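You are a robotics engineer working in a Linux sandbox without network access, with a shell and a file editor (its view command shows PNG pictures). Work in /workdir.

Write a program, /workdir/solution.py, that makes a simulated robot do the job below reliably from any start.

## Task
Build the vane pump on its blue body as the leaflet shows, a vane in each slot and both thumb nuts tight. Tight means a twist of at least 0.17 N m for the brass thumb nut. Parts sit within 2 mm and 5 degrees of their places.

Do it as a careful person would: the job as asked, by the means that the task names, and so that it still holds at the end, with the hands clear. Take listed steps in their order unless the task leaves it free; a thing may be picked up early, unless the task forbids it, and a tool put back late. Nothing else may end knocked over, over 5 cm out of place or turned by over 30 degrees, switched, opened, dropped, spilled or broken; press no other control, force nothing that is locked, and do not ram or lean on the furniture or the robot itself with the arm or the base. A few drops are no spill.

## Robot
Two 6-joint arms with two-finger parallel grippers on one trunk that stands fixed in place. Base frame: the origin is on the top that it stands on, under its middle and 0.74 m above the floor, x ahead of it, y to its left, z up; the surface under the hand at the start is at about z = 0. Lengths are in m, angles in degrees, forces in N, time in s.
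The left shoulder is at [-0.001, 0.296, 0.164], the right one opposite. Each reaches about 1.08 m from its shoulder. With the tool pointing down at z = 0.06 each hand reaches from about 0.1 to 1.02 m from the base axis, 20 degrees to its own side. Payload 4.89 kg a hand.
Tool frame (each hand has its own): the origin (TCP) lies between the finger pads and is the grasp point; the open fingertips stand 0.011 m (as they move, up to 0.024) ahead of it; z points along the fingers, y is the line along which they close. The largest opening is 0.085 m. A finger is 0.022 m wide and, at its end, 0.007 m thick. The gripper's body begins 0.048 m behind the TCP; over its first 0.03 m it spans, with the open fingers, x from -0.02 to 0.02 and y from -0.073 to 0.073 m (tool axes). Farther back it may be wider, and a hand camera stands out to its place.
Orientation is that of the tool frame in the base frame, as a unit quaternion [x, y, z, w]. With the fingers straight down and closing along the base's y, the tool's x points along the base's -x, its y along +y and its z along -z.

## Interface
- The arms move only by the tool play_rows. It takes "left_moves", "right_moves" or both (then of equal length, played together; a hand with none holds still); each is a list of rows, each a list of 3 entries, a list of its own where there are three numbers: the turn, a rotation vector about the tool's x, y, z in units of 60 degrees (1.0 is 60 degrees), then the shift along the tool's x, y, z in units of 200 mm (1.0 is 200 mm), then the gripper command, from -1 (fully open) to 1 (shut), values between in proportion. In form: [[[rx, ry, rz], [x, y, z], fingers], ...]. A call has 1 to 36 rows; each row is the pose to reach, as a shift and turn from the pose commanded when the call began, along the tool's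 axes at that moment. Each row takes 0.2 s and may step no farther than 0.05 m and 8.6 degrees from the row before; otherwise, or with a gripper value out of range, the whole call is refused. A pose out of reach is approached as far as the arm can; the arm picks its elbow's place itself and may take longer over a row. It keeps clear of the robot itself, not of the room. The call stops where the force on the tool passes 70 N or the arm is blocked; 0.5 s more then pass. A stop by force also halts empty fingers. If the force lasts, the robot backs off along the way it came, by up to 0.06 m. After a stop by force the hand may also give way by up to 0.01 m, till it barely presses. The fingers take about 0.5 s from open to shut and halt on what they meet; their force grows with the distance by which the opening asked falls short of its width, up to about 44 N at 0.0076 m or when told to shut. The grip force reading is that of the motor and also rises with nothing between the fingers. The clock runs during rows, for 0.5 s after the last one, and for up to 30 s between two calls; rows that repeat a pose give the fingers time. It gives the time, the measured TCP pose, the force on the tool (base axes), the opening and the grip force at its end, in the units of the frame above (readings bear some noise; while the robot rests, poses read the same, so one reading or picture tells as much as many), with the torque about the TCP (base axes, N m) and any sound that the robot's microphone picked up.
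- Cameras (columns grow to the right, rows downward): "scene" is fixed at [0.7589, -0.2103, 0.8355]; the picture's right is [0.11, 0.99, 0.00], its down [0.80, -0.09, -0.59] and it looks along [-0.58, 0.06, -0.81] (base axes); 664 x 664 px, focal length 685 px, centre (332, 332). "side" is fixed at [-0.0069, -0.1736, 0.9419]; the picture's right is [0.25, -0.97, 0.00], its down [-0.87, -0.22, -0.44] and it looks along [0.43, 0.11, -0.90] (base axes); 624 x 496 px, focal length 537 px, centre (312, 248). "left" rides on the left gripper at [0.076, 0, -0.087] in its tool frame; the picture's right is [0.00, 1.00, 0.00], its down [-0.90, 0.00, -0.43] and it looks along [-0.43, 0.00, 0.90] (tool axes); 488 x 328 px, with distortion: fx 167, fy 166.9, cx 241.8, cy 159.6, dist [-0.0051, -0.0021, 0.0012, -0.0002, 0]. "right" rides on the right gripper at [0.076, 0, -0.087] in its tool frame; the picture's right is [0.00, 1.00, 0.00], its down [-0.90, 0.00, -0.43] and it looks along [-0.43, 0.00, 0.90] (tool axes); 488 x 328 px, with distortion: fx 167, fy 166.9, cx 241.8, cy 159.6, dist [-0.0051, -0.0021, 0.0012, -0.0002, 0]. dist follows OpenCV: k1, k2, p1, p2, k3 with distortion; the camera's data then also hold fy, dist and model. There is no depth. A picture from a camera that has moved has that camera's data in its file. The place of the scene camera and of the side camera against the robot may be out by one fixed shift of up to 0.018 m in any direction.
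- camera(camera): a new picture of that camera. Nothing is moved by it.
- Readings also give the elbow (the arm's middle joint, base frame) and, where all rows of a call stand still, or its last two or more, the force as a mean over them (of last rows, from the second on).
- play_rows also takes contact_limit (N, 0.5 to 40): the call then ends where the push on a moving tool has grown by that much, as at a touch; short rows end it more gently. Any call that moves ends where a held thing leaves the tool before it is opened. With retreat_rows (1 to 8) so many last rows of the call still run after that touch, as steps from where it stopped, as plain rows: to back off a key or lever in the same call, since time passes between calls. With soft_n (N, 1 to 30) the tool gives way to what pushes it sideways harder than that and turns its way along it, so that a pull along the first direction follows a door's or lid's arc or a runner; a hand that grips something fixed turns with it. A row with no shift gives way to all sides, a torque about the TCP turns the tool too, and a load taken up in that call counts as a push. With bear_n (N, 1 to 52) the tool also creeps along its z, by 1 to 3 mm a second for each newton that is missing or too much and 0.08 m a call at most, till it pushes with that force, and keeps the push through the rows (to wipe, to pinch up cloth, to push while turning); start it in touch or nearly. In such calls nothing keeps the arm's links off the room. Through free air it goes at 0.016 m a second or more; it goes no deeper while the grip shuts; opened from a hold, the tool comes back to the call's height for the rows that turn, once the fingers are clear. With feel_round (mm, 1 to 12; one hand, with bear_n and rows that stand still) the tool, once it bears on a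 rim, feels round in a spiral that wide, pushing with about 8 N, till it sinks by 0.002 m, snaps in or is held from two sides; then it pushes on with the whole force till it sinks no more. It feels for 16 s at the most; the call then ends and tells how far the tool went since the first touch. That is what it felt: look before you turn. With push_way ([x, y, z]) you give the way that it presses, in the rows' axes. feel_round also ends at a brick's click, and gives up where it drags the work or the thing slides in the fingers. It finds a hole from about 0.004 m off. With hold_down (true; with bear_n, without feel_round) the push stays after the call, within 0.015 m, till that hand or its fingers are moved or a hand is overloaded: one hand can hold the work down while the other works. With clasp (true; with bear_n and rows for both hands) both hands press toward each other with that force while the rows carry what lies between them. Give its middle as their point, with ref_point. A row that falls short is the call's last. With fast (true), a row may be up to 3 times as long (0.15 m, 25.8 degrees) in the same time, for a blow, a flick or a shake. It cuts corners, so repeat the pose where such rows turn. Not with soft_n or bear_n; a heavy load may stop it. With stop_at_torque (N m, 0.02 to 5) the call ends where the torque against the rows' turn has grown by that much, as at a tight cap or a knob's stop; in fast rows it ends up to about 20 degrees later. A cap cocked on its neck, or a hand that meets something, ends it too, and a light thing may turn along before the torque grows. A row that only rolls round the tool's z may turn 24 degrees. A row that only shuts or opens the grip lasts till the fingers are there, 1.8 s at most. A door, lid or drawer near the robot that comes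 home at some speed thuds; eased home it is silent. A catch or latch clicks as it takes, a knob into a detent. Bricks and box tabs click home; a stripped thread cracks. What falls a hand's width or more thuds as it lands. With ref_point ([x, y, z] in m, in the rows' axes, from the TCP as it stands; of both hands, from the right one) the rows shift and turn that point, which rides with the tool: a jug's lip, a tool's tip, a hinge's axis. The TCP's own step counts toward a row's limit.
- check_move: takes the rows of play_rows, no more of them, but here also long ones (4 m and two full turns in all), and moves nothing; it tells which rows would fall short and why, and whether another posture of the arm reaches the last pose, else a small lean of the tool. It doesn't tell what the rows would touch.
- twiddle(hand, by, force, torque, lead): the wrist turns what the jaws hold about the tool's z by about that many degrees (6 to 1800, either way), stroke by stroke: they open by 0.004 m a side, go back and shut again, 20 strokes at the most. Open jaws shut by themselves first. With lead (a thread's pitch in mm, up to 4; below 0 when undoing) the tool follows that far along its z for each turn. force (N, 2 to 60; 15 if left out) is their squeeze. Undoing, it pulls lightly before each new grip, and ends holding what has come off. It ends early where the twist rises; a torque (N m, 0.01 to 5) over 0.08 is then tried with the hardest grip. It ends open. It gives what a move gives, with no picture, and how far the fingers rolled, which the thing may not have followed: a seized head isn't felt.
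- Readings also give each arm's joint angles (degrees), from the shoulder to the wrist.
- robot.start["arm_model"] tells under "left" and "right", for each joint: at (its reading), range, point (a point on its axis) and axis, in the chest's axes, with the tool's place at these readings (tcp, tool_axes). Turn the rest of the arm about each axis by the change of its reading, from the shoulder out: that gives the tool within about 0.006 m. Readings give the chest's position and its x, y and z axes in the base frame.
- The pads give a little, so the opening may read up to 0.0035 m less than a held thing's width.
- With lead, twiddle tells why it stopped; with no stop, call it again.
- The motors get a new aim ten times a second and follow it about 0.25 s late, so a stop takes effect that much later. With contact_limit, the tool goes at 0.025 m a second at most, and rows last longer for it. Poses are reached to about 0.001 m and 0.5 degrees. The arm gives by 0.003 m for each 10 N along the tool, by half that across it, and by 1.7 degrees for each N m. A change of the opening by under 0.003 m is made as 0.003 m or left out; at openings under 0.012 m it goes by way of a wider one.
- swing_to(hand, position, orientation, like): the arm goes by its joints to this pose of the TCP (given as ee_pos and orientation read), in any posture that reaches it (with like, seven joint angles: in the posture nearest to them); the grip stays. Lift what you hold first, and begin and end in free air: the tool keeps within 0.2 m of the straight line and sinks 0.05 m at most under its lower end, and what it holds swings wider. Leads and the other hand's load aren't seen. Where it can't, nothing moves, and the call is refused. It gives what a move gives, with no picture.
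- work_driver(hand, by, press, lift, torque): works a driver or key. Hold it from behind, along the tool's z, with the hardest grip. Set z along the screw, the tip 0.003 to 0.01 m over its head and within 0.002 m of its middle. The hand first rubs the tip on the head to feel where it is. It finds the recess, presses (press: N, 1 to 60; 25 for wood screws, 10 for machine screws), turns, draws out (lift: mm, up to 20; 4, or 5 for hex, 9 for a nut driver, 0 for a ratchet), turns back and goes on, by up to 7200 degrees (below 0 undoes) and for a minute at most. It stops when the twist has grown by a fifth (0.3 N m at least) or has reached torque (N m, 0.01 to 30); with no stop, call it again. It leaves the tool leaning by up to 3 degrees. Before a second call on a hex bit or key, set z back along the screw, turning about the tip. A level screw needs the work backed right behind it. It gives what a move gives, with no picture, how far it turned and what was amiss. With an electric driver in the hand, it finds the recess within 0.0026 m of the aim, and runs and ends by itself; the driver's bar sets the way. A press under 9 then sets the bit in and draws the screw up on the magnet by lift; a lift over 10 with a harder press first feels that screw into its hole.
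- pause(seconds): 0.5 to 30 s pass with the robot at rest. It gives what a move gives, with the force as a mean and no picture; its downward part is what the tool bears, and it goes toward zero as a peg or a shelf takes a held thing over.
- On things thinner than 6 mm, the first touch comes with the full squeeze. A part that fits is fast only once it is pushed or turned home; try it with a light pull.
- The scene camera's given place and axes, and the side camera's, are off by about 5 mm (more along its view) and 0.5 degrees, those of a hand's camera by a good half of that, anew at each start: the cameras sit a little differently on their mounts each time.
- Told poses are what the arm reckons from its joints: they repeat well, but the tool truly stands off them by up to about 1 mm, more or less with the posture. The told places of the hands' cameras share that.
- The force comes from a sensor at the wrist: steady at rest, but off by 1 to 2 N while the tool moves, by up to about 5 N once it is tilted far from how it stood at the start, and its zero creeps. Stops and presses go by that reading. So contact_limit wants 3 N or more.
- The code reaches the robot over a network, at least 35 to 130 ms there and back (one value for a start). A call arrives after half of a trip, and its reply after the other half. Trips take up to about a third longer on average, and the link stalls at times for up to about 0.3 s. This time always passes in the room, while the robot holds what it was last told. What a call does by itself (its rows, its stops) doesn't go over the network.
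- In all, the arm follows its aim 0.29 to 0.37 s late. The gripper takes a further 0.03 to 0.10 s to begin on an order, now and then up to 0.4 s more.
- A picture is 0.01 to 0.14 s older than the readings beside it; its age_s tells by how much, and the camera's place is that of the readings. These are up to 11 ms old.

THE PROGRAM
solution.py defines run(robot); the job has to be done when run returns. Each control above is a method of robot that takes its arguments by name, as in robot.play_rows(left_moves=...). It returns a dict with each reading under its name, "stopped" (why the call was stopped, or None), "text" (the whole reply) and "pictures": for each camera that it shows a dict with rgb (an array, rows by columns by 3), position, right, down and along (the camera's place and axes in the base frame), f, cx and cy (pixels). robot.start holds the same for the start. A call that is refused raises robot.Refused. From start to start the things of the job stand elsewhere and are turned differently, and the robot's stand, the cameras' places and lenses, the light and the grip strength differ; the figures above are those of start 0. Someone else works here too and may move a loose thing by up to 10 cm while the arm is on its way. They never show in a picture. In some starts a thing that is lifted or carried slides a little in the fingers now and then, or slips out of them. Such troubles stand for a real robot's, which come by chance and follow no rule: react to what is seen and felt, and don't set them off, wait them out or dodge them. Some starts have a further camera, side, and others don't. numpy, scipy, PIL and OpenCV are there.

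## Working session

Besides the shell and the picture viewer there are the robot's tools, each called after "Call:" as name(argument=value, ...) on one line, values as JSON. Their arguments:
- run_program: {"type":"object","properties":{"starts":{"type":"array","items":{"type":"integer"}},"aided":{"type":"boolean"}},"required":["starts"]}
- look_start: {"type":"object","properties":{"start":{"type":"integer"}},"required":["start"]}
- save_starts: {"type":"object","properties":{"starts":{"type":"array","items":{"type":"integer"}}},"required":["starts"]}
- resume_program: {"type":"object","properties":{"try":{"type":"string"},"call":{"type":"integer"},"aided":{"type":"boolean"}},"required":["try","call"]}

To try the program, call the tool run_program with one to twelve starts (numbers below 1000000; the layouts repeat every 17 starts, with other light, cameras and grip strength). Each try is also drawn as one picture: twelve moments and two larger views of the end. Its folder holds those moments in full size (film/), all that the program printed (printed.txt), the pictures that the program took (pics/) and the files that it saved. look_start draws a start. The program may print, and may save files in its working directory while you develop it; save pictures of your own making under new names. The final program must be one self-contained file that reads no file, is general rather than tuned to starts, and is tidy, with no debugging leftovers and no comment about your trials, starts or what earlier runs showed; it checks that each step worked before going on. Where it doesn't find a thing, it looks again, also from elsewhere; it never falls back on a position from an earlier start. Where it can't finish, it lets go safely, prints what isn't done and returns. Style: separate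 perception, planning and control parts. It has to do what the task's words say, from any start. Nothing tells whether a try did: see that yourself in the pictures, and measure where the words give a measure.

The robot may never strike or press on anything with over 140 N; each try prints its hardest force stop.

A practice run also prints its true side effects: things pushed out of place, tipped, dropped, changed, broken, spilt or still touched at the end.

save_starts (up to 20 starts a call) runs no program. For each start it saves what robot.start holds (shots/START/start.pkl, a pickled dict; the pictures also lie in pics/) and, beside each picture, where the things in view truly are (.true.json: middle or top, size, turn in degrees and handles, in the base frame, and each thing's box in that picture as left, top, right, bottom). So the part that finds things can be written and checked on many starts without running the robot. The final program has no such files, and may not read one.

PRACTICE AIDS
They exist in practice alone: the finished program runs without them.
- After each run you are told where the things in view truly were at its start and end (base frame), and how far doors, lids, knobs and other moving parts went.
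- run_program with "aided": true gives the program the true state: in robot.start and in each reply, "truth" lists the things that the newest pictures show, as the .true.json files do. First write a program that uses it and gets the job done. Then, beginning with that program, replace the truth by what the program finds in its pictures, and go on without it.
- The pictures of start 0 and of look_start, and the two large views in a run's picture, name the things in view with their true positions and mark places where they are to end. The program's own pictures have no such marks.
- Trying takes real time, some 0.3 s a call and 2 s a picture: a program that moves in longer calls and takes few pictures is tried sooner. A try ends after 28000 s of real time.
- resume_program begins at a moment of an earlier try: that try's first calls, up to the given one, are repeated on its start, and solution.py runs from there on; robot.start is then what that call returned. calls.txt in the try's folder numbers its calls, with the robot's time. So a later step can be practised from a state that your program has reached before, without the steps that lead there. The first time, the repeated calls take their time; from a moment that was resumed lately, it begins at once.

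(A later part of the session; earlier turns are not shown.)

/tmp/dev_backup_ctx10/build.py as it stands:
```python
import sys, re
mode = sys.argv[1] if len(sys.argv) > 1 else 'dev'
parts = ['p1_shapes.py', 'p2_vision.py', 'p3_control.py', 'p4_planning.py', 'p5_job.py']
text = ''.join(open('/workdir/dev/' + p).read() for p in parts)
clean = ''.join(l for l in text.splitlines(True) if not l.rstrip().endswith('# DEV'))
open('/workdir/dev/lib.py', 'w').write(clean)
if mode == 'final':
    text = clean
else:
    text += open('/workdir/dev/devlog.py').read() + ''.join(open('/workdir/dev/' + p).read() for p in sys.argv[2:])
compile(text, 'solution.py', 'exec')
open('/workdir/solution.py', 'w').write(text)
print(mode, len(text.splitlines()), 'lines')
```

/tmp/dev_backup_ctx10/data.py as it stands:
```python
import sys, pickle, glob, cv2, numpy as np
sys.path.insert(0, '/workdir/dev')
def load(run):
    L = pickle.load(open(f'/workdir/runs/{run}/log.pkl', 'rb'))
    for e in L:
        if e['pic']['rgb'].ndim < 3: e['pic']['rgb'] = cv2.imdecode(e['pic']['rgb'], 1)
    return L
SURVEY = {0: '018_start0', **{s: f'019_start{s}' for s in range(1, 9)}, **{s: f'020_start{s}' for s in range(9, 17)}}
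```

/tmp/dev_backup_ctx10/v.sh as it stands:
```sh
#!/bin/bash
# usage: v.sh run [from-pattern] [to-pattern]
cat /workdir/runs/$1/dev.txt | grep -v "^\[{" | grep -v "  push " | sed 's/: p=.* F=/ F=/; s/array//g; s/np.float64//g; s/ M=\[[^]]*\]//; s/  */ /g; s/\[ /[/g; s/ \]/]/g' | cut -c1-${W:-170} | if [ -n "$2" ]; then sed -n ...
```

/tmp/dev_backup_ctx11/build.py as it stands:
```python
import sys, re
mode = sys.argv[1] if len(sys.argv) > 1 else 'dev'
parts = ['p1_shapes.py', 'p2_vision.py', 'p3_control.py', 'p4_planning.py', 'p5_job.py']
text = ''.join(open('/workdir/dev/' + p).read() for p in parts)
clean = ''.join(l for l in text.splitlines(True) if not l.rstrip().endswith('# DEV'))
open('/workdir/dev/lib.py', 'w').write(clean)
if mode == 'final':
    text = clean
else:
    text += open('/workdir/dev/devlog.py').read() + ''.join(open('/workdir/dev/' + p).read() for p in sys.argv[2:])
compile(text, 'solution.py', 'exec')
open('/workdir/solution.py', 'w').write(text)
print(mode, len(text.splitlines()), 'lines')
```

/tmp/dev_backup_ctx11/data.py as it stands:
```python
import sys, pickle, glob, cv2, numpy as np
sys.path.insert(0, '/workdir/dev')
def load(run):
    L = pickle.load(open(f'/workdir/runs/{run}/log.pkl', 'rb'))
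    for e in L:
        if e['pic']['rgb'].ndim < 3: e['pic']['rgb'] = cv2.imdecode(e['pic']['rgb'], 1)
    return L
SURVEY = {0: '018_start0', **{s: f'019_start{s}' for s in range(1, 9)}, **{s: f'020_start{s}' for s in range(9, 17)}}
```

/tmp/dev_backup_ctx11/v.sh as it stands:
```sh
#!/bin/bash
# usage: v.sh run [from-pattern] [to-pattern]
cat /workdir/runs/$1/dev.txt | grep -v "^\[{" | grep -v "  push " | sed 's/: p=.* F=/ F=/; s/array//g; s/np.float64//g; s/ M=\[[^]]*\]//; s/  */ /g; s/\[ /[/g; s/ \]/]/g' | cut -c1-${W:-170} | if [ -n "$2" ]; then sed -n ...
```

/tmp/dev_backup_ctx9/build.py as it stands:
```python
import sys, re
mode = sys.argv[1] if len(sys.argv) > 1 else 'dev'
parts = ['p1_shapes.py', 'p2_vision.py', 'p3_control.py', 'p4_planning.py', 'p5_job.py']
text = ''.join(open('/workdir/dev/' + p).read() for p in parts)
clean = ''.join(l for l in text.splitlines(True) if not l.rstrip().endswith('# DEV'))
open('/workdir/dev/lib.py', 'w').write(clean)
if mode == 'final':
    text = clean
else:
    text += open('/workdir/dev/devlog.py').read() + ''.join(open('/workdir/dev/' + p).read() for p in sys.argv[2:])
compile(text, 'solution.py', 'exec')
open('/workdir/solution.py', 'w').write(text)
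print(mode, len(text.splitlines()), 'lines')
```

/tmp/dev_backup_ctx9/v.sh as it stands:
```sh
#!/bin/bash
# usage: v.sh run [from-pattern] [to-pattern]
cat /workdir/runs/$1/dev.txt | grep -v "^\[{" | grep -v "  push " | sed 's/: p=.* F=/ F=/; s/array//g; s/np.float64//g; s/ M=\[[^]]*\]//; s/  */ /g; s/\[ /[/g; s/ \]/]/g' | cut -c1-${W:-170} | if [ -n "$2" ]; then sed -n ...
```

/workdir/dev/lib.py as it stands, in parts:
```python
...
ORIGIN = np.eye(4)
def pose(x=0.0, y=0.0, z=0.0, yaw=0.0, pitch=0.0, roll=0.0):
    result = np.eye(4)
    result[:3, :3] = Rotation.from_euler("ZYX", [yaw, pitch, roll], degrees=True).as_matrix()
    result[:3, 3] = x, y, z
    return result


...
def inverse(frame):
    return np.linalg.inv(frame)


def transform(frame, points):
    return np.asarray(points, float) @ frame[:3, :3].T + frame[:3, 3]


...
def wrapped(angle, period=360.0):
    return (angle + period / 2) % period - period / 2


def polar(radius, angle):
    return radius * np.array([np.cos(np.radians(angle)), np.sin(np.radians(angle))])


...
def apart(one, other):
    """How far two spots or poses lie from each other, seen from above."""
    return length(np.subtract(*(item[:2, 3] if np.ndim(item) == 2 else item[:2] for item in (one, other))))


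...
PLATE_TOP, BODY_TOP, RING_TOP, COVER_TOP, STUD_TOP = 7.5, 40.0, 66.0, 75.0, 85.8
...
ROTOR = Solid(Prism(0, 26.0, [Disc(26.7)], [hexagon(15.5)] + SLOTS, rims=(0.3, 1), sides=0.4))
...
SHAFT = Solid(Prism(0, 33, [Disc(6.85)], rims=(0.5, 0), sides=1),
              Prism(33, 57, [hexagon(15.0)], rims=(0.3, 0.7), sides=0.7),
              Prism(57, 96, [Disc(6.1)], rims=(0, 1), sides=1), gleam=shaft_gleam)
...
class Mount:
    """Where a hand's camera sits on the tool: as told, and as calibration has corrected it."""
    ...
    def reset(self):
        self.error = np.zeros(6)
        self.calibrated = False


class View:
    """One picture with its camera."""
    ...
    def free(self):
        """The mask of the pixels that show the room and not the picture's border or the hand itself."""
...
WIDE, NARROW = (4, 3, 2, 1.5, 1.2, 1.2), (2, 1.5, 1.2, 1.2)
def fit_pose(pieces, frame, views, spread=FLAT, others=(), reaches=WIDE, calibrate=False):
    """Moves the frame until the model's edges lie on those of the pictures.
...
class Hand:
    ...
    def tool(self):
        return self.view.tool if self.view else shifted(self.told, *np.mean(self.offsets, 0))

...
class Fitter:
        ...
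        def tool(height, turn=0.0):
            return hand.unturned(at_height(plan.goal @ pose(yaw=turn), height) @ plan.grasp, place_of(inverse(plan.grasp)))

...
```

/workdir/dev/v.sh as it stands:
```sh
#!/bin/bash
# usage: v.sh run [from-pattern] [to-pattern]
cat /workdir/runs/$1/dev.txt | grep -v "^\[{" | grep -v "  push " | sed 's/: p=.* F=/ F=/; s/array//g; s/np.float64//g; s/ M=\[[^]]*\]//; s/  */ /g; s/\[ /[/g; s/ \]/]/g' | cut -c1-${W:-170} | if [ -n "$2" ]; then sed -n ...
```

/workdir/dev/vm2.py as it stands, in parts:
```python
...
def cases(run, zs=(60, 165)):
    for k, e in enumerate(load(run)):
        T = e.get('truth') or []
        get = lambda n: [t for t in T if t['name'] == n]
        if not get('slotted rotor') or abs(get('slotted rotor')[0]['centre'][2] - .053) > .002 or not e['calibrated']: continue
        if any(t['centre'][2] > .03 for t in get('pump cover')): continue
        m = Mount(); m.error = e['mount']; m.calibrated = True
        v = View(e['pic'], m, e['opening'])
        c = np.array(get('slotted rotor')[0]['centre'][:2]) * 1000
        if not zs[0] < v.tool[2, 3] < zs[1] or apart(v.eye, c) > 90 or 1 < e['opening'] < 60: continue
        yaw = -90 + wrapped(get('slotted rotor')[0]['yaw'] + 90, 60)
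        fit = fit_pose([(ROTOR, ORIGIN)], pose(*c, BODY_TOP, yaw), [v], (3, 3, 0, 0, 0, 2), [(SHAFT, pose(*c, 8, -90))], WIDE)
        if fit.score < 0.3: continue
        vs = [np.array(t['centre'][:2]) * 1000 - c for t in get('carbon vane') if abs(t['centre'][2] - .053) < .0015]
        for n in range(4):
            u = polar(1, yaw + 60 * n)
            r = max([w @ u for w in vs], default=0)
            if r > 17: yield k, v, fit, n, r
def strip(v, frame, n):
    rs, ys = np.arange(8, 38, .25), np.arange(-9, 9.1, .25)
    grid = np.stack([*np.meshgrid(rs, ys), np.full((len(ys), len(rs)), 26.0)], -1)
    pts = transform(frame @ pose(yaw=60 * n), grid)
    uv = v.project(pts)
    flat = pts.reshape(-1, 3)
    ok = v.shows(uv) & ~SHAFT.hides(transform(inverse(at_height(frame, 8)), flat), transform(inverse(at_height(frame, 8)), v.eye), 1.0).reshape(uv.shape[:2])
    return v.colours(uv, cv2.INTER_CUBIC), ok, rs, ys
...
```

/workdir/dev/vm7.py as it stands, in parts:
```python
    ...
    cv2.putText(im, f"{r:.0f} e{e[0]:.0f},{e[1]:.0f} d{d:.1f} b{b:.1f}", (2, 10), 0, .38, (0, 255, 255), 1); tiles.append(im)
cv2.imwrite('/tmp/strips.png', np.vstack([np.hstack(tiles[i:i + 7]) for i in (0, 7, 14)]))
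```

```bash
cd /workdir/runs/060_start135 && sed -n 260,345p calls.txt | awk '{printf "%s:%s:%s ", $1, $2, substr($4,1,3)}'; cd /workdir/dev; sed -n 130,425p p2_vision.py
```

```text
260:408.1:pla 261:410.0:pla 262:411.0:pla 263:413.1:pla 264:413.5:che 265:415.1:pla 266:420.0:pla 267:422.0:pla 268:425.5:pla 269:426.7:pla 270:427.8:pla 271:429.0:pla 272:430.3:pla 273:431.5:pla 274:432.8:pla 275:434.2:pla 276:435.8:pla 277:435.8:cam 278:436.0:che 279:437.2:pla 280:439.7:pla 281:439.8:cam 282:445.4:pla 283:445.4:cam 284:447.7:pla 285:449.5:pla 286:449.6:cam 287:451.4:pla 288:453.1:pla 289:455.5:pla 290:456.7:pla 291:456.7:cam 292:458.1:pla 293:459.6:pla 294:461.3:pla 295:462.7:pla 296:464.0:pla 297:464.1:che 298:465.2:pla 299:468.8:pla 300:468.9:cam 301:469.0:che 302:472.7:pla 303:472.8:cam 304:472.9:che 305:476.6:pla 306:476.7:cam 307:485.0:che 308:486.5:pla 309:492.3:pla 310:492.4:cam 311:492.5:che 312:496.6:pla 313:502.4:pla 314:502.4:cam 315:502.5:che 316:506.7:pla 317:512.7:pla 318:512.8:cam 319:514.5:pla 320:529.3:pla 321:529.4:che 322:531.0:pla 323:531.0:cam 324:531.1:che 325:534.9:pla 326:534.9:cam 327:535.0:che 328:538.8:pla 329:538.8:cam 330:546.7:che 331:548.3:pla 332:554.0:pla 333:554.1:cam 334:554.2:che 335:558.4:pla 336:564.1:pla 337:564.2:cam 338:564.3:che 339:568.5:pla 340:574.2:pla 341:574.3:cam 342:576.0:pla 343:582.3:che 344:583.8:pla 345:583.9:cam     pose: np.ndarray
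    score: float
    seen: float


def visible_edges(pieces, frame, view, others=(), faint=False):
    """The edges of a group of (solid, pose in the frame) that a view shows, as rows in that frame."""
    eye = transform(inverse(frame), view.eye)
    blockers = list(pieces) + [(solid, inverse(frame) @ place) for solid, place in others]
    found = []
    for index, (solid, place) in enumerate(pieces):
        rows = solid.look(frame @ place).edges(transform(inverse(place), eye), faint)
        rows[:, :3], rows[:, 3:6] = transform(place, rows[:, :3]), rows[:, 3:6] @ place[:3, :3].T
        rows = rows[view.shows(view.project(transform(frame, rows[:, :3])))]
        for other, (blocker, at) in enumerate(blockers):
            if other != index and len(rows):
                back, margin = inverse(at), -0.15 if other < len(pieces) else 1.0
                rows = rows[~blocker.hides(transform(back, rows[:, :3]), transform(back, eye), margin)]
        found.append(rows)
    return np.vstack(found)


def match_edges(rows, frame, view, reach):
    """For each edge point: its distance from the picture's edge, its weight, and that distance's
    change with the frame's own six motions and with those of the camera."""
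    relative = inverse(view.camera) @ frame
    local = transform(relative, rows[:, :3])
    uv = view.pixels(local)
    along = view.pixels(local + 0.1 * rows[:, 3:6] @ relative[:3, :3].T) - uv
    stretch = np.maximum(np.linalg.norm(along, axis=1), 1e-9)
    normals = left_of(along) / stretch[:, None]
    offset, strength = view.nearest_edges(uv, normals, reach)
    scaled = normals * view.focal / local[:, 2:]
    gradient = np.c_[scaled, -(scaled * local[:, :2]).sum(1) / local[:, 2]]
    own = gradient @ relative[:3, :3]
    weight = rows[:, 6] * np.minimum(1, stretch * 10 * local[:, 2] / view.focal[0])
    clarity = np.clip((strength / view.grain - 1.5) / 5, 0, 1)
    return (offset, weight, clarity, np.c_[own, np.cross(rows[:, :3], own)], -np.c_[gradient, np.cross(local, gradient)])


FLAT = (10.0, 10.0, 0, 0, 0, 10.0)
ROUND = (10.0, 10.0, 0, 0, 0, 0)
GUIDED = (10.0, 10.0, 0, 0, 0, 2.0)
TUMBLED = (10.0, 10.0, 5.0, 15.0, 15.0, 10.0)
NEARLY = (0.3, 0.3, 0.15, 0.7, 0.7, 0.7)
WIDE, NARROW = (4, 3, 2, 1.5, 1.2, 1.2), (2, 1.5, 1.2, 1.2)


def fit_pose(pieces, frame, views, spread=FLAT, others=(), reaches=WIDE, calibrate=False):
    """Moves the frame until the model's edges lie on those of the pictures.

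    spread tells how far the frame may be off along and about its own axes; 0 holds that motion fixed.
    With calibrate, the mount of the views' camera is fitted along with it.
    """
    mount = views[0].mount
    sigma = np.r_[spread[:3], np.radians(spread[3:]), Mount.SPREAD * calibrate]
    free = sigma > 0
    moved = np.zeros(6)
    for count, reach in enumerate(reaches + (1.2,)):
        if count % 3 == 0:
            edges = [(visible_edges(pieces, frame, view, others), view) for view in views]
        matches = [match_edges(rows, frame, view, reach) for rows, view in edges if len(rows)]
        if not matches:
            return Fit(frame, 0.0, 0.0)
        offset, weight, clarity, by_frame, by_camera = (np.concatenate(part) for part in zip(*matches))
        if count == len(reaches):
            break
        jacobian = np.c_[by_frame, by_camera][:, free]
        stiffness, away, step = 1 / sigma[free] ** 2, np.r_[moved, mount.error][free], np.zeros(free.sum())
        for _ in range(4):
            trust = weight * clarity / (1 + ((offset - jacobian @ step) / max(0.35, reach / 3)) ** 2)
            step = np.linalg.solve((jacobian.T * trust) @ jacobian + np.diag(stiffness),
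                                   (jacobian.T * trust) @ offset - stiffness * away)
        full = np.zeros(12)
        full[free] = step
        frame, moved, mount.error = twisted(frame, full[:6]), moved + full[:6], mount.error + full[6:]
    agreement = np.minimum(1, 2.5 * clarity) * np.exp(-0.5 * (offset / 0.6) ** 2)
    return Fit(frame, float(weight @ agreement / weight.sum()), float(weight.sum()))


def direction_field(view, xs, ys, height):
    """The picture laid out on a level plane, as edge directions (doubled angles), and the mask of what is seen."""
    grid = np.stack([*np.meshgrid(xs, ys), np.full((len(ys), len(xs)), height)], -1)
    uv = view.project(grid)
    seen = view.shows(uv)
    flat = view.colours(uv)
    gradient = cv2.Sobel(flat, cv2.CV_32F, 1, 0) / 8 + 1j * cv2.Sobel(flat, cv2.CV_32F, 0, 1) / 8
    density = np.maximum(*(np.linalg.norm(np.gradient(uv, axis=k), axis=-1) for k in (0, 1)))
    floor = (3.0 * view.grain * np.minimum(density, 1.5)) ** 2
    return (gradient ** 2).sum(-1) / ((abs(gradient) ** 2).sum(-1) + floor) * seen, seen


def rims_from_above(pieces):
    """The level edges of a group of solids on the bench, seen from high above."""
    rows = []
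    for solid, place in pieces:
        own = solid.look(place).edges(transform(inverse(place), [0, 0, 3000.0]))
        rows.append(np.c_[transform(place, own[:, :3]), own[:, 3:6] @ place[:3, :3].T, own[:, 6]])
    rows = np.vstack(rows)
    return rows[(abs(rows[:, 5]) < 0.5) & (rows[:, 2] > 1.0)]


def merit_maps(pieces, views, centre, half):
    """For a group of solids on the bench within a square: the grid's xs and ys, and a function of the group's yaw
    that tells for each cell how well the directions of its edges match those in the pictures."""
    rows = rims_from_above(pieces)
    radius = np.linalg.norm(rows[:, :2], axis=1).max()
    cell = float(np.clip(1.1 * views[0].eye[2] / views[0].focal[0], 0.9, 2.0))
    size = fft.next_fast_len(int(2 * (half + radius) / cell))
    xs, ys = (centre[k] + (np.arange(size) - size // 2) * cell for k in (0, 1))
    inside = np.outer(abs(ys - centre[1]) <= half, abs(xs - centre[0]) <= half)
    levels = np.round(rows[:, 2] / 4)
    spectra = {}
    for level in np.unique(levels):
        fields, seen = zip(*(direction_field(view, xs, ys, rows[levels == level, 2].mean()) for view in views))
        directions = np.sum(fields, 0) / np.maximum(np.sum(seen, 0), len(views) / 2)
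        blurred = cv2.GaussianBlur(np.dstack([directions.real, directions.imag]).astype(np.float32), (0, 0), 0.7)
        spectra[level] = fft.fft2(blurred[..., 0] + 1j * blurred[..., 1])

    def merits(yaw):
        turn = np.exp(1j * np.radians(yaw))
        spots = (rows[:, 0] + 1j * rows[:, 1]) * turn / cell
        normals = 1j * (rows[:, 3] + 1j * rows[:, 4]) * turn
        total = 0
        for level, spectrum in spectra.items():
            template, own = np.zeros((size, size), np.complex64), levels == level
            np.add.at(template, (np.round(spots.imag[own]).astype(int), np.round(spots.real[own]).astype(int)),
                      (normals ** 2 * rows[:, 6])[own])
            total = total + spectrum * np.conj(fft.fft2(template))
        return np.where(inside, fft.ifft2(total).real / rows[:, 6].sum(), -1.0)

    return xs, ys, merits


def search_poses(pieces, views, centre, half, yaws, count, sectors=1):
    """For each sector of the yaws, a list of the likeliest poses within a square, each with its merit."""
    xs, ys, merits = merit_maps(pieces, views, centre, half)
    spacing = max(8.0, np.linalg.norm(rims_from_above(pieces)[:, :2], axis=1).max() / 3)
    lists = []
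    for sector in np.array_split(yaws, sectors):
        best, best_yaw = np.full((len(ys), len(xs)), -1.0), np.zeros((len(ys), len(xs)))
        for yaw in sector:
            merit = merits(yaw)
            best_yaw[merit > best], best = yaw, np.maximum(best, merit)
        lists.append([])
        for _ in range(count):
            row, column = np.unravel_index(best.argmax(), best.shape)
            lists[-1].append((float(best[row, column]), pose(xs[column], ys[row], 0, best_yaw[row, column])))
            best[np.hypot(xs - xs[column], (ys - ys[row])[:, None]) < spacing] = -1
    return lists


def search_yaws(pieces, period):
    reach = max(np.linalg.norm(transform(place, solid.points)[:, :2], axis=1).max() for solid, place in pieces)
    return np.arange(0, period, np.clip(300 / reach, 4, 12)) if period else [0]


def covers(solid, place, spot):
    """Whether a solid takes up this spot on the bench."""
    local = transform(inverse(place), [place_of(spot) + [0, 0, 3]])
    return min(solid.distance(local)[0], length(local[0, :2]) - 5) < 3


def distinct(fits, spacing):
    """The fits that lie at least this far from all that come before them."""
    return [fit for n, fit in enumerate(fits) if all(apart(fit.pose, better.pose) > spacing for better in fits[:n])]


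def find_poses(pieces, views, period, spread=FLAT, others=(), count=3):
    """Fits of a group of solids that looks the same after a turn by period, the best first and no two alike."""
    yaws = search_yaws(pieces, period)
    outline = rims_from_above(pieces)[:, 6].sum()
    guesses = [(merit, guess, view) for view in views
               for merit, guess in search_poses(pieces, [view], view.middle, 0.9 * view.eye[2], yaws, count)[0]
               if not any(covers(solid, place, guess) for solid, place in others)]
    fits = []
    for _, guess, view in sorted(guesses, key=lambda found: -found[0])[:6 * count]:
        fit = fit_pose(pieces, guess, [view], spread, others)
        fits.append(Fit(fit.pose, fit.score * min(1.0, fit.seen / (0.8 * outline)), fit.seen))
    return distinct(best_first(fits), 18)


def fit_part(solid, place, views, spread, others, reaches=WIDE):
    """Fits one part in any attitude; spread holds for level axes through its middle."""
    frame = pose(*transform(place, solid.middle))
    fit = fit_pose([(solid, inverse(frame) @ place)], frame, views, spread, others, reaches)
    return Fit(fit.pose @ inverse(frame) @ place, fit.score, fit.seen)


def gap_to(solid, place, others):
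    """How far a part stays from the other things; below zero, how deep it lies inside them."""
    points = transform(place, np.vstack([solid.points, solid.core[::7]]))
    return min((other.distance(transform(inverse(at), points)).min() for other, at in others if apart(at, place) < 250),
               default=np.inf)


def gap_below(solid, place, others):
    """How far a part floats above the bench and the other things."""
    return min(transform(place, solid.points)[:, 2].min(), gap_to(solid, place, others))


def colours_on(solid, place, views, others):
    """Rows of warmth and lightness from all that the pictures show of a part's upper side."""
    tones = [np.zeros((0, 2))]
    for view in views:
        points = transform(place, solid.look(place).upper_side(place))
        points = points[view.shows(view.project(points))]
        for other, at in others:
            if len(points):
                points = points[~other.hides(transform(inverse(at), points), transform(inverse(at), view.eye), 0)]
        if len(points):
            tones.append(view.tones(view.project(points)))
    return np.vstack(tones)


def is_brass(warmth, lightness):
    return (warmth > 0.05) | (lightness > 1.3) & (warmth > -0.02)


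def colour_share(solid, place, views, others):
    """How much of a part's upper side has its colour: brass is yellower than wood, and all else is greyer, but not blue."""
    warmth, lightness = colours_on(solid, place, views, others).T
    matches = is_brass(warmth, lightness) if solid is NUT else warmth < -0.05
    if solid in (VANE, RING):
        matches &= (lightness < 0.85) & (warmth > -0.24)
    elif solid.look(place) is not solid:
        matches &= lightness > 0.85
    return float(matches.mean()) if len(matches) else 0.0


def stands_out(solid, place, views, others):
    """How clearly the colour changes beyond both ends of a part that lies, as it doesn't along an edge or a seam."""
    if abs(place[2, 2]) > 0.8:
        return 1.0
    own, *beyond = (colours_on(solid, place @ pose(z=end * solid.height), views, others) for end in (0, -1, 1))
    changes = [length((np.median(tones, 0) - np.median(own, 0)) / [0.08, 0.3]) if len(tones) and len(own) else 0.8
               for tones in beyond]
    return float(np.minimum(changes, 1.0).mean())


def evidence(solid, place, views, others, blinded=None):
    """How well the pictures bear out a part at this pose, by its edges and its colour.

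    With views that are blinded to the other things, edges that those explain count for nothing.
    """
    whole = fit_pose([(solid, ORIGIN)], place, views, FLAT, others, ())
    own = fit_pose([(solid, ORIGIN)], place, blinded, FLAT, others, ()) if blinded else whole
    edges = own.score * min(1.0, own.seen / max(0.7 * whole.seen, 15 * len(views)))
    colour = min(1.0, 0.2 + 1.3 * colour_share(solid, place, views, others))
    return Fit(place, edges * colour * stands_out(solid, place, views, others), whole.seen)


def nut_poses(attitudes, place, views):
    """The poses at which a nut rests in the middle of the brass near this pose. Its gleam alone misleads."""
    middle, level = transform(place, NUT.middle), transform(place, NUT.points)[:, 2].min()
    patch = np.array([(x, y, 0) for x in range(-20, 21, 2) for y in range(-20, 21, 2) if np.hypot(x, y) <= 20])
    for _ in range(3):
        brass = np.mean([is_brass(*view.tones(view.project(middle + patch)).T) for view in views], 0) ** 2
        middle = middle + brass @ patch / max(brass.sum(), 1.0)
    return [pose(*middle[:2], level, yaw) @ NUT.resting(turn) for turn, period in attitudes
            for yaw in range(0, period or 1, 20)]


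def best_first(fits):
    return sorted(fits, key=lambda fit: -fit.score)


def resting_fits(solid, attitudes, views, areas, others, is_plausible, guesses):
    """Fits of a part that may lie anyhow, the best first: within areas, each a centre, a half width and a height,
    or near one of the guessed poses."""
    blinded = [view.without(others) for view in views]

    def judged(places, *spreads, penalty=0.0):
        for spread in spreads:
            places = [fit_part(solid, place, views, spread, others).pose for place in places]
        fits = [evidence(solid, place, views, others, blinded) for place in places]
        return best_first(Fit(fit.pose, fit.score - penalty, fit.seen) for fit in fits)

    def may_be(place):
        return (is_plausible(place) and abs(gap_below(solid, place, others)) < 8
                and colour_share(solid, place, views, others) > 0.2)

    found = []
    for (turn, period), (centre, half, level) in itertools.product(attitudes, areas):
        pieces = [(solid, shifted(solid.resting(turn), z=level))]
        sectors = max(1, period // 90)
        for frames in search_poses(pieces, blinded, centre, half, search_yaws(pieces, period), 14, sectors):
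            found += itertools.islice(filter(may_be, (frame @ pieces[0][1] for _, frame in frames)), 2 + 2 // sectors)
    fits = judged(found, FLAT)
    if solid is NUT:
        fits = judged([place for fit in distinct(fits, 25)[:3] for place in nut_poses(attitudes, fit.pose, views)], FLAT)
    guessed = [fit.pose for fit in judged(guesses)[:3]]
    fits += judged([fit.pose for fit in fits[:6]] + guessed, TUMBLED, TUMBLED, penalty=0.05) + judged(guessed, NEARLY)
    return best_first(fit for fit in fits if abs(gap_below(solid, fit.pose, others)) < 2)
```

```bash
cd /workdir/dev && cat > vf1.py <<'EOF'
import sys, pickle, numpy as np, cv2
from data import load
from lib import *
from vm2 import strip
out = []
for run in sys.argv[2:]:
    for k, e in enumerate(load(run)):
        T = e.get('truth') or []
        get = lambda n: [t for t in T if t['name'] == n]
        if not get('slotted rotor') or abs(get('slotted rotor')[0]['centre'][2] - .053) > .002 or not e['calibrated']: continue
        if any(t['centre'][2] > .03 for t in get('pump cover')): continue
        m = Mount(); m.error = e['mount']; m.calibrated = True
        v = View(e['pic'], m, e['opening'])
        c = np.array(get('slotted rotor')[0]['centre'][:2]) * 1000
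        if v.tool[2, 3] > 165 or apart(v.eye, c) > 110 or 1 < e['opening'] < 60: continue
        yaw = -90 + wrapped(get('slotted rotor')[0]['yaw'] + 90, 60)
        fit = fit_pose([(ROTOR, ORIGIN)], pose(*c, BODY_TOP, yaw), [v], (3, 3, 0, 0, 0, 2), [(SHAFT, pose(*c, 8, -90))], WIDE)
        if fit.score < 0.25: continue
        vanes = get('carbon vane')
        vs = [np.array(t['centre'][:2]) * 1000 - c for t in vanes if abs(t['centre'][2] - .053) < .0015]
        if len(vanes) < 6 and len(vs) < 6 and v.tool[2, 3] > 105 and 0: continue
        for n in range(6):
            filled = max([w @ polar(1, yaw + 60 * n) for w in vs], default=0) > 17
            if not filled and len(vanes) < 6: continue
            im, ok, rs, ys = strip(v, fit.pose, n)
            if ok[abs(ys) < 2][:, (rs > 17) & (rs < 26)].all():
                out.append(dict(run=run, k=k, n=n, filled=filled, im=im, ok=ok, z=v.tool[2, 3], eye=transform(inverse(fit.pose @ pose(yaw=60 * n)), v.eye), wood=np.percentile(v.image[v.free()][::20].sum(1), 65)))
pickle.dump(out, open(sys.argv[1], 'wb'))
print(len(out), sum(o['filled'] for o in out))
rng = np.random.default_rng(0)
rows = []
for sel in (False, False, False, True, True):
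    pool = [o for o in out if o['filled'] == sel and o['z'] > 105]
    tiles = []
    for i in rng.choice(len(pool), 9, replace=False):
        o = pool[i]
        im = cv2.resize((255 * (np.clip(o['im'], 0, 255) / 255) ** .7).astype(np.uint8)[..., ::-1].copy(), (135, 82))
        cv2.putText(im, f"{int(sel)} e{o['eye'][0]:.0f},{o['eye'][1]:.0f}", (2, 10), 0, .38, (0, 255, 255), 1); tiles.append(im)
    rows.append(np.hstack(tiles))
cv2.imwrite('/tmp/strips.png', np.vstack(rows))
EOF
python vf1.py /tmp/vf.pkl 059_start{1,4,7,10,13,16}
```

```text
454 362
```

View /tmp/strips.png

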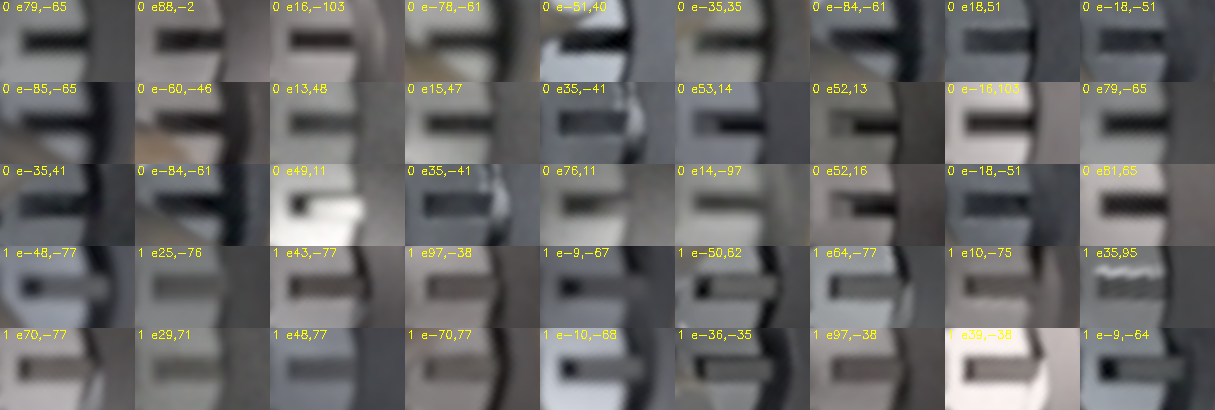

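```bash
cd /workdir/dev && cat > vf2.py <<'EOF'
import pickle, numpy as np
o = pickle.load(open('/tmp/vf.pkl', 'rb'))
rs, ys = np.arange(8, 38, .25), np.arange(-9, 9.1, .25)
def ratio(x):
    l = x['im'].sum(2)
    return np.median(l[abs(ys) < 1.3][:, (rs > 19.5) & (rs < 25)]) / np.median(l[abs(ys) < 4][:, (rs > 36.4)])
for name, sel in (('far', lambda x: x['z'] > 105), ('close', lambda x: x['z'] <= 105)):
    for filled in (0, 1):
        F = np.array([ratio(x) for x in o if sel(x) and x['filled'] == filled])
        if len(F): print(name, filled, len(F), np.percentile(F, [0, 2, 10, 25, 50, 75, 90, 98, 100]).round(2))
for run in sorted({x['run'] for x in o}):
    print(run, *[np.percentile([ratio(x) for x in o if x['run'] == run and x['filled'] == f and x['z'] > 105] or [0], [0, 25, 50, 75, 100]).round(2) for f in (0, 1)])
EOF
python vf2.py
```

```text
far 0 92 [0.1  0.17 0.22 0.3  0.38 0.58 0.83 2.17 2.62]
far 1 109 [0.44 0.6  0.73 0.97 1.14 1.28 1.42 1.58 1.9 ]
close 1 253 [0.44 0.5  0.59 0.75 0.98 1.24 1.59 1.9  8.2 ]
059_start1 [0.1  0.24 0.34 0.51 2.17] [0.65 0.98 1.14 1.32 1.52]
059_start10 [0.28 0.38 0.52 0.75 1.04] [0.8  0.98 1.22 1.3  1.44]
059_start13 [0.17 0.21 0.33 0.37 1.97] [0.66 1.02 1.12 1.26 1.59]
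059_start16 [0. 0. 0. 0. 0.] [0.6  0.92 1.2  1.32 1.9 ]
059_start4 [0.35 0.4  0.46 0.64 2.62] [0.56 0.95 1.11 1.2  1.32]
059_start7 [0.21 0.29 0.33 0.56 2.17] [0.44 0.96 1.19 1.24 1.75]
```

```bash
cd /workdir/dev && python vf1.py /tmp/vf.pkl $(ls ../runs | grep -E "^0(4[4-8]|59)_" | while read r; do [ -f ../runs/$r/log.pkl ] && echo $r; done | tail -26) && cat > vf2.py <<'EOF'
import pickle, numpy as np
o = [x for x in pickle.load(open('/tmp/vf.pkl', 'rb')) if x['z'] > 105 and abs(x['eye'][1]) > 55]
rs, ys = np.arange(8, 38, .25), np.arange(-9, 9.1, .25)
def tones(x):
    l = x['im'].sum(2)
    return (np.median(l[abs(ys) < 1.3][:, (rs > 19.5) & (rs < 25)]), np.median(l[abs(ys) < 4][:, (rs > 36.4)]),
            np.median(l[(abs(ys) > 5.5) & (abs(ys) < 8)][:, (rs > 19.5) & (rs < 24)]), x['wood'])
for name, f in (('ring', lambda t: t[0] / t[1]), ('rotor', lambda t: t[0] / t[2]), ('wood', lambda t: t[0] / t[3])):
    for filled in (0, 1):
        F = np.array([f(tones(x)) for x in o if x['filled'] == filled])
        print(name, filled, len(F), np.percentile(F, [0, 2, 10, 25, 50, 75, 90, 98, 100]).round(2))
EOF
python vf2.py
```

```text
1042 864
ring 0 73 [0.12 0.15 0.2  0.22 0.3  0.39 0.5  0.61 0.73]
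ring 1 153 [0.65 0.7  0.84 0.97 1.14 1.26 1.35 1.59 1.75]
rotor 0 73 [0.05 0.07 0.09 0.11 0.14 0.18 0.22 0.31 0.34]
rotor 1 153 [0.37 0.38 0.41 0.46 0.5  0.54 0.57 0.6  0.62]
wood 0 73 [0.06 0.07 0.1  0.12 0.15 0.19 0.25 0.31 0.36]
wood 1 153 [0.33 0.34 0.36 0.39 0.44 0.51 0.56 0.59 0.68]
```

```bash
cd /workdir/dev && sed -i '$ d' e10a.py && echo 'DONE, TRAIL, BODY_AT = 4, (290., 55.), pose(290, 55, 0, -90)' >> e10a.py && echo '
ATTEMPTS = 9' > /tmp/e17.py && cp /tmp/e17.py e17.py && python build.py dev e10a.py e17.py
```

```text
dev 2369 lines
```

Call:
resume_program(try="060_start135", call=296, aided=true)

```text
start 135: the program ran to its end; ended at 2136 s after 608 calls; force stops 0; side effects: none; picture: runs/061_start135/film.png
truly, at the start (base frame, m): pump dowel middle [0.265, -0.096, 0.029], turned 158.0 degrees; pump dowel middle [0.229, -0.185, 0.029], turned 158.0 degrees; hex drive shaft middle [0.247, -0.141, 0.053], turned -112.0 degrees; slotted rotor middle [0.211, 0.142, 0.013], turned -134.0 degrees; carbon vane middle [0.185, -0.064, 0.018], turned -112.0 degrees; carbon vane middle [0.167, -0.108, 0.018], turned -112.0 degrees; carbon vane middle [0.149, -0.153, 0.018], turned -112.0 degrees; carbon vane middle [0.22, -0.078, 0.018], turned -112.0 degrees; carbon vane middle [0.203, -0.123, 0.018], turned -112.0 degrees; carbon vane middle [0.185, -0.167, 0.018], turned -112.0 degrees; black cam ring middle [0.265, 0.353, 0.013], turned 103.0 degrees; pump cover middle [0.4, 0.155, 0.013], turned -101.0 degrees; brass thumb nut middle [0.375, 0.012, 0.011], turned -134.0 degrees; brass thumb nut middle [0.402, -0.199, 0.011], turned 21.0 degrees; vane pump leaflet middle [0.597, 0.053, 0.133], turned -91.0 degrees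; change gear leaflet middle [0.589, -0.585, 0.133], turned -90.0 degrees
truly, at the end (base frame, m): pump dowel middle [0.333, 0.07, 0.05], turned 180.0 degrees; pump dowel middle [0.253, 0.029, 0.05], turned -180.0 degrees; hex drive shaft middle [0.29, 0.055, 0.056], turned -92.0 degrees; slotted rotor middle [0.29, 0.055, 0.053], turned -92.0 degrees; carbon vane middle [0.185, -0.064, 0.018], turned -112.0 degrees; carbon vane middle [0.167, -0.108, 0.018], turned -112.0 degrees; carbon vane middle [0.149, -0.153, 0.018], turned -112.0 degrees; carbon vane middle [0.22, -0.078, 0.018], turned -112.0 degrees; carbon vane middle [0.202, -0.123, 0.018], turned -112.0 degrees; carbon vane middle [0.184, -0.167, 0.018], turned -112.0 degrees; black cam ring middle [0.293, 0.055, 0.053], turned -90.0 degrees; pump cover middle [0.4, 0.155, 0.013], turned -101.0 degrees; brass thumb nut middle [0.375, 0.012, 0.011], turned -134.0 degrees; brass thumb nut middle [0.402, -0.199, 0.011], turned 21.0 degrees; vane pump leaflet middle [0.602, 0.052, 0.133], turned -92.0 degrees
rotor: the rotor is out of reach.
rotor: the rotor is out of reach.
rotor: the rotor is out of reach.
rotor: the rotor is out of reach.
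rotor: the rotor is out of reach.
rotor: the rotor is out of reach.
solution.py:1802: UserWarning: Gimbal lock detected. Setting third angle to zero since it is not possible to uniquely determine all angles.
  part.trust_hunch(SURE - 0.03 * count)
solution.py:1993: UserWarning: Gimbal lock detected. Setting third angle to zero since it is not possible to uniquely determine all angles.
  plan = self.first_possible(part.place, lambda hand: relocations(
rotor: the fingers met something beside the rotor.
rotor: the fingers met something beside the rotor.
rotor: the fingers met something beside the rotor.
Stopped the rotor couldn't be fitted
```

```bash
cd /workdir/dev && cp final_v3.py ../solution.py && W=230 ./v.sh 061_start135 | grep -E "^==|=> |fits|TROUBLE| plan" | sed 's/ T \[.*//; s/ T d=.*//' | cut -c1-190 | awk 'NR<=12 || /=>|TROUBLE/' | head -50
```

```text
== rotor 
 fits cover [14, 15, 16] [([398, 154, 12], 0, 0.7, 1064), ([398, 154, 12], 0, 0.53, 1061), ([398, 154, 12], 0, 0.52, 1066), ([398, 154, 12], 0, 0.51, 1063)]
 fits cover [17, 18, 19] [([398, 154, 13], 0, 0.68, 1048), ([398, 154, 12], 0, 0.67, 1048), ([398, 154, 13], 0, 0.64, 1048), ([398, 154, 13], 0, 0.64, 1048)]
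 => [397.74 154.26 0.21] [-101.41 -0.05 -0.19] 0.7
 fits thumb nut [14, 15, 16] [([375, 11, 10], 0, 0.82, 179), ([376, 10, 9], 0, 0.79, 179), ([378, 10, 10], 180, 0.56, 166), ([379, 10, 11], 90, 0.44, 153)]
 fits thumb nut [20, 21, 22] [([375, 11, 10], 0, 0.72, 193), ([375, 11, 10], 0, 0.72, 193), ([375, 11, 11], 2, 0.69, 194), ([375, 11, 11], 2, 0.69, 194)]
 => [374.92 10.84 0.] [0.01 0. 0.] 0.82
 fits thumb nut [14, 15, 16] [([269, -66, 24], 0, 0.08, 138), ([271, -66, 24], 180, 0.06, 129), ([275, -66, 25], 90, 0.06, 105), ([272, -64, 25], 90, 0.05, 111)]
 fits rotor [14, 15, 16] [([290, 54, 53], 0, 0.52, 616), ([290, 54, 54], 1, 0.49, 622), ([290, 54, 54], 1, 0.49, 621), ([289, 53, 79], 0, 0.16, 645)]
 fits rotor [23, 24, 25] [([290, 55, 54], 1, 0.48, 410), ([290, 55, 53], 0, 0.48, 408), ([290, 55, 54], 1, 0.48, 410), ([290, 55, 53], 0, 0.47, 408)]
 fits thumb nut [26, 27, 28] []
 fits rotor [26, 27, 28] [([290, 55, 53], 0, 0.61, 248), ([290, 55, 54], 1, 0.56, 250), ([287, 57, 79], 0, 0.13, 267), ([222, 42, 34], 90, 0.13, 269)]
 => [290.32 55.35 40.27] [28.33 -0.31 0.17] 0.66
 797.2 l TROUBLE the rotor is out of reach F=[1.1 -0.2 -0.6] w=85.1 g=0.1 
 => [290.42 55.49 40.22] [28.3 -0.25 0.25] 0.59
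 871.1 l TROUBLE the rotor is out of reach F=[1. -0.4 -0.5] w=85.1 g=0.1 
 => [290.32 55.22 40.2] [28.36 0.01 0.22] 0.56
 945.3 l TROUBLE the rotor is out of reach F=[-0.3 -0.5 -0.4] w=85.1 g=0.1 
 => [290.15 55.26 40.29] [28.47 0.3 0.01] 0.53
 1115.5 l TROUBLE the rotor is out of reach F=[0.6 -0.2 -0.7] w=85.1 g=0.1 
 => [290.21 55.18 40.24] [28.47 0.35 -0.29] 0.48
 1348.3 l TROUBLE the rotor is out of reach F=[0.1 -0.6 -1.] w=85.1 g=0.0 
 => [401.74 -199.18 0.] [-0.02 0. 0.] 0.81
 => [290.25 55.24 40.27] [28.47 0.02 -0.04] 0.39
 1765.5 l TROUBLE the rotor is out of reach F=[-0.3 -0.8 -1.] w=85.1 g=0.0 
 => [504.94 99.81 26.32] [35.21 90. 0.] 0.4
 2000.2 l TROUBLE the fingers met something beside the rotor F=[0.8 -0.8 -1.3] w=69.1 g=0.1 ["stopped in row 18 (left hand): the force on the tool changed by as much as was asked; the comman
 => [541.05 164.6 26.32] [168.64 90. 0.] 0.54
 2061.0 l TROUBLE the fingers met something beside the rotor F=[0.5 -1. -0.8] w=69.1 g=0.1 ["stopped in row 21 (left hand): the force on the tool changed by as much as was asked; the command
 => [516.8 166.35 24.89] [96.01 -79.01 72.22] 0.52
 2132.0 l TROUBLE the fingers met something beside the rotor F=[0.2 -1.1 -1.1] w=69.1 g=0.1 ["stopped in row 21 (left hand): the force on the tool changed by as much as was asked; the comman
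```

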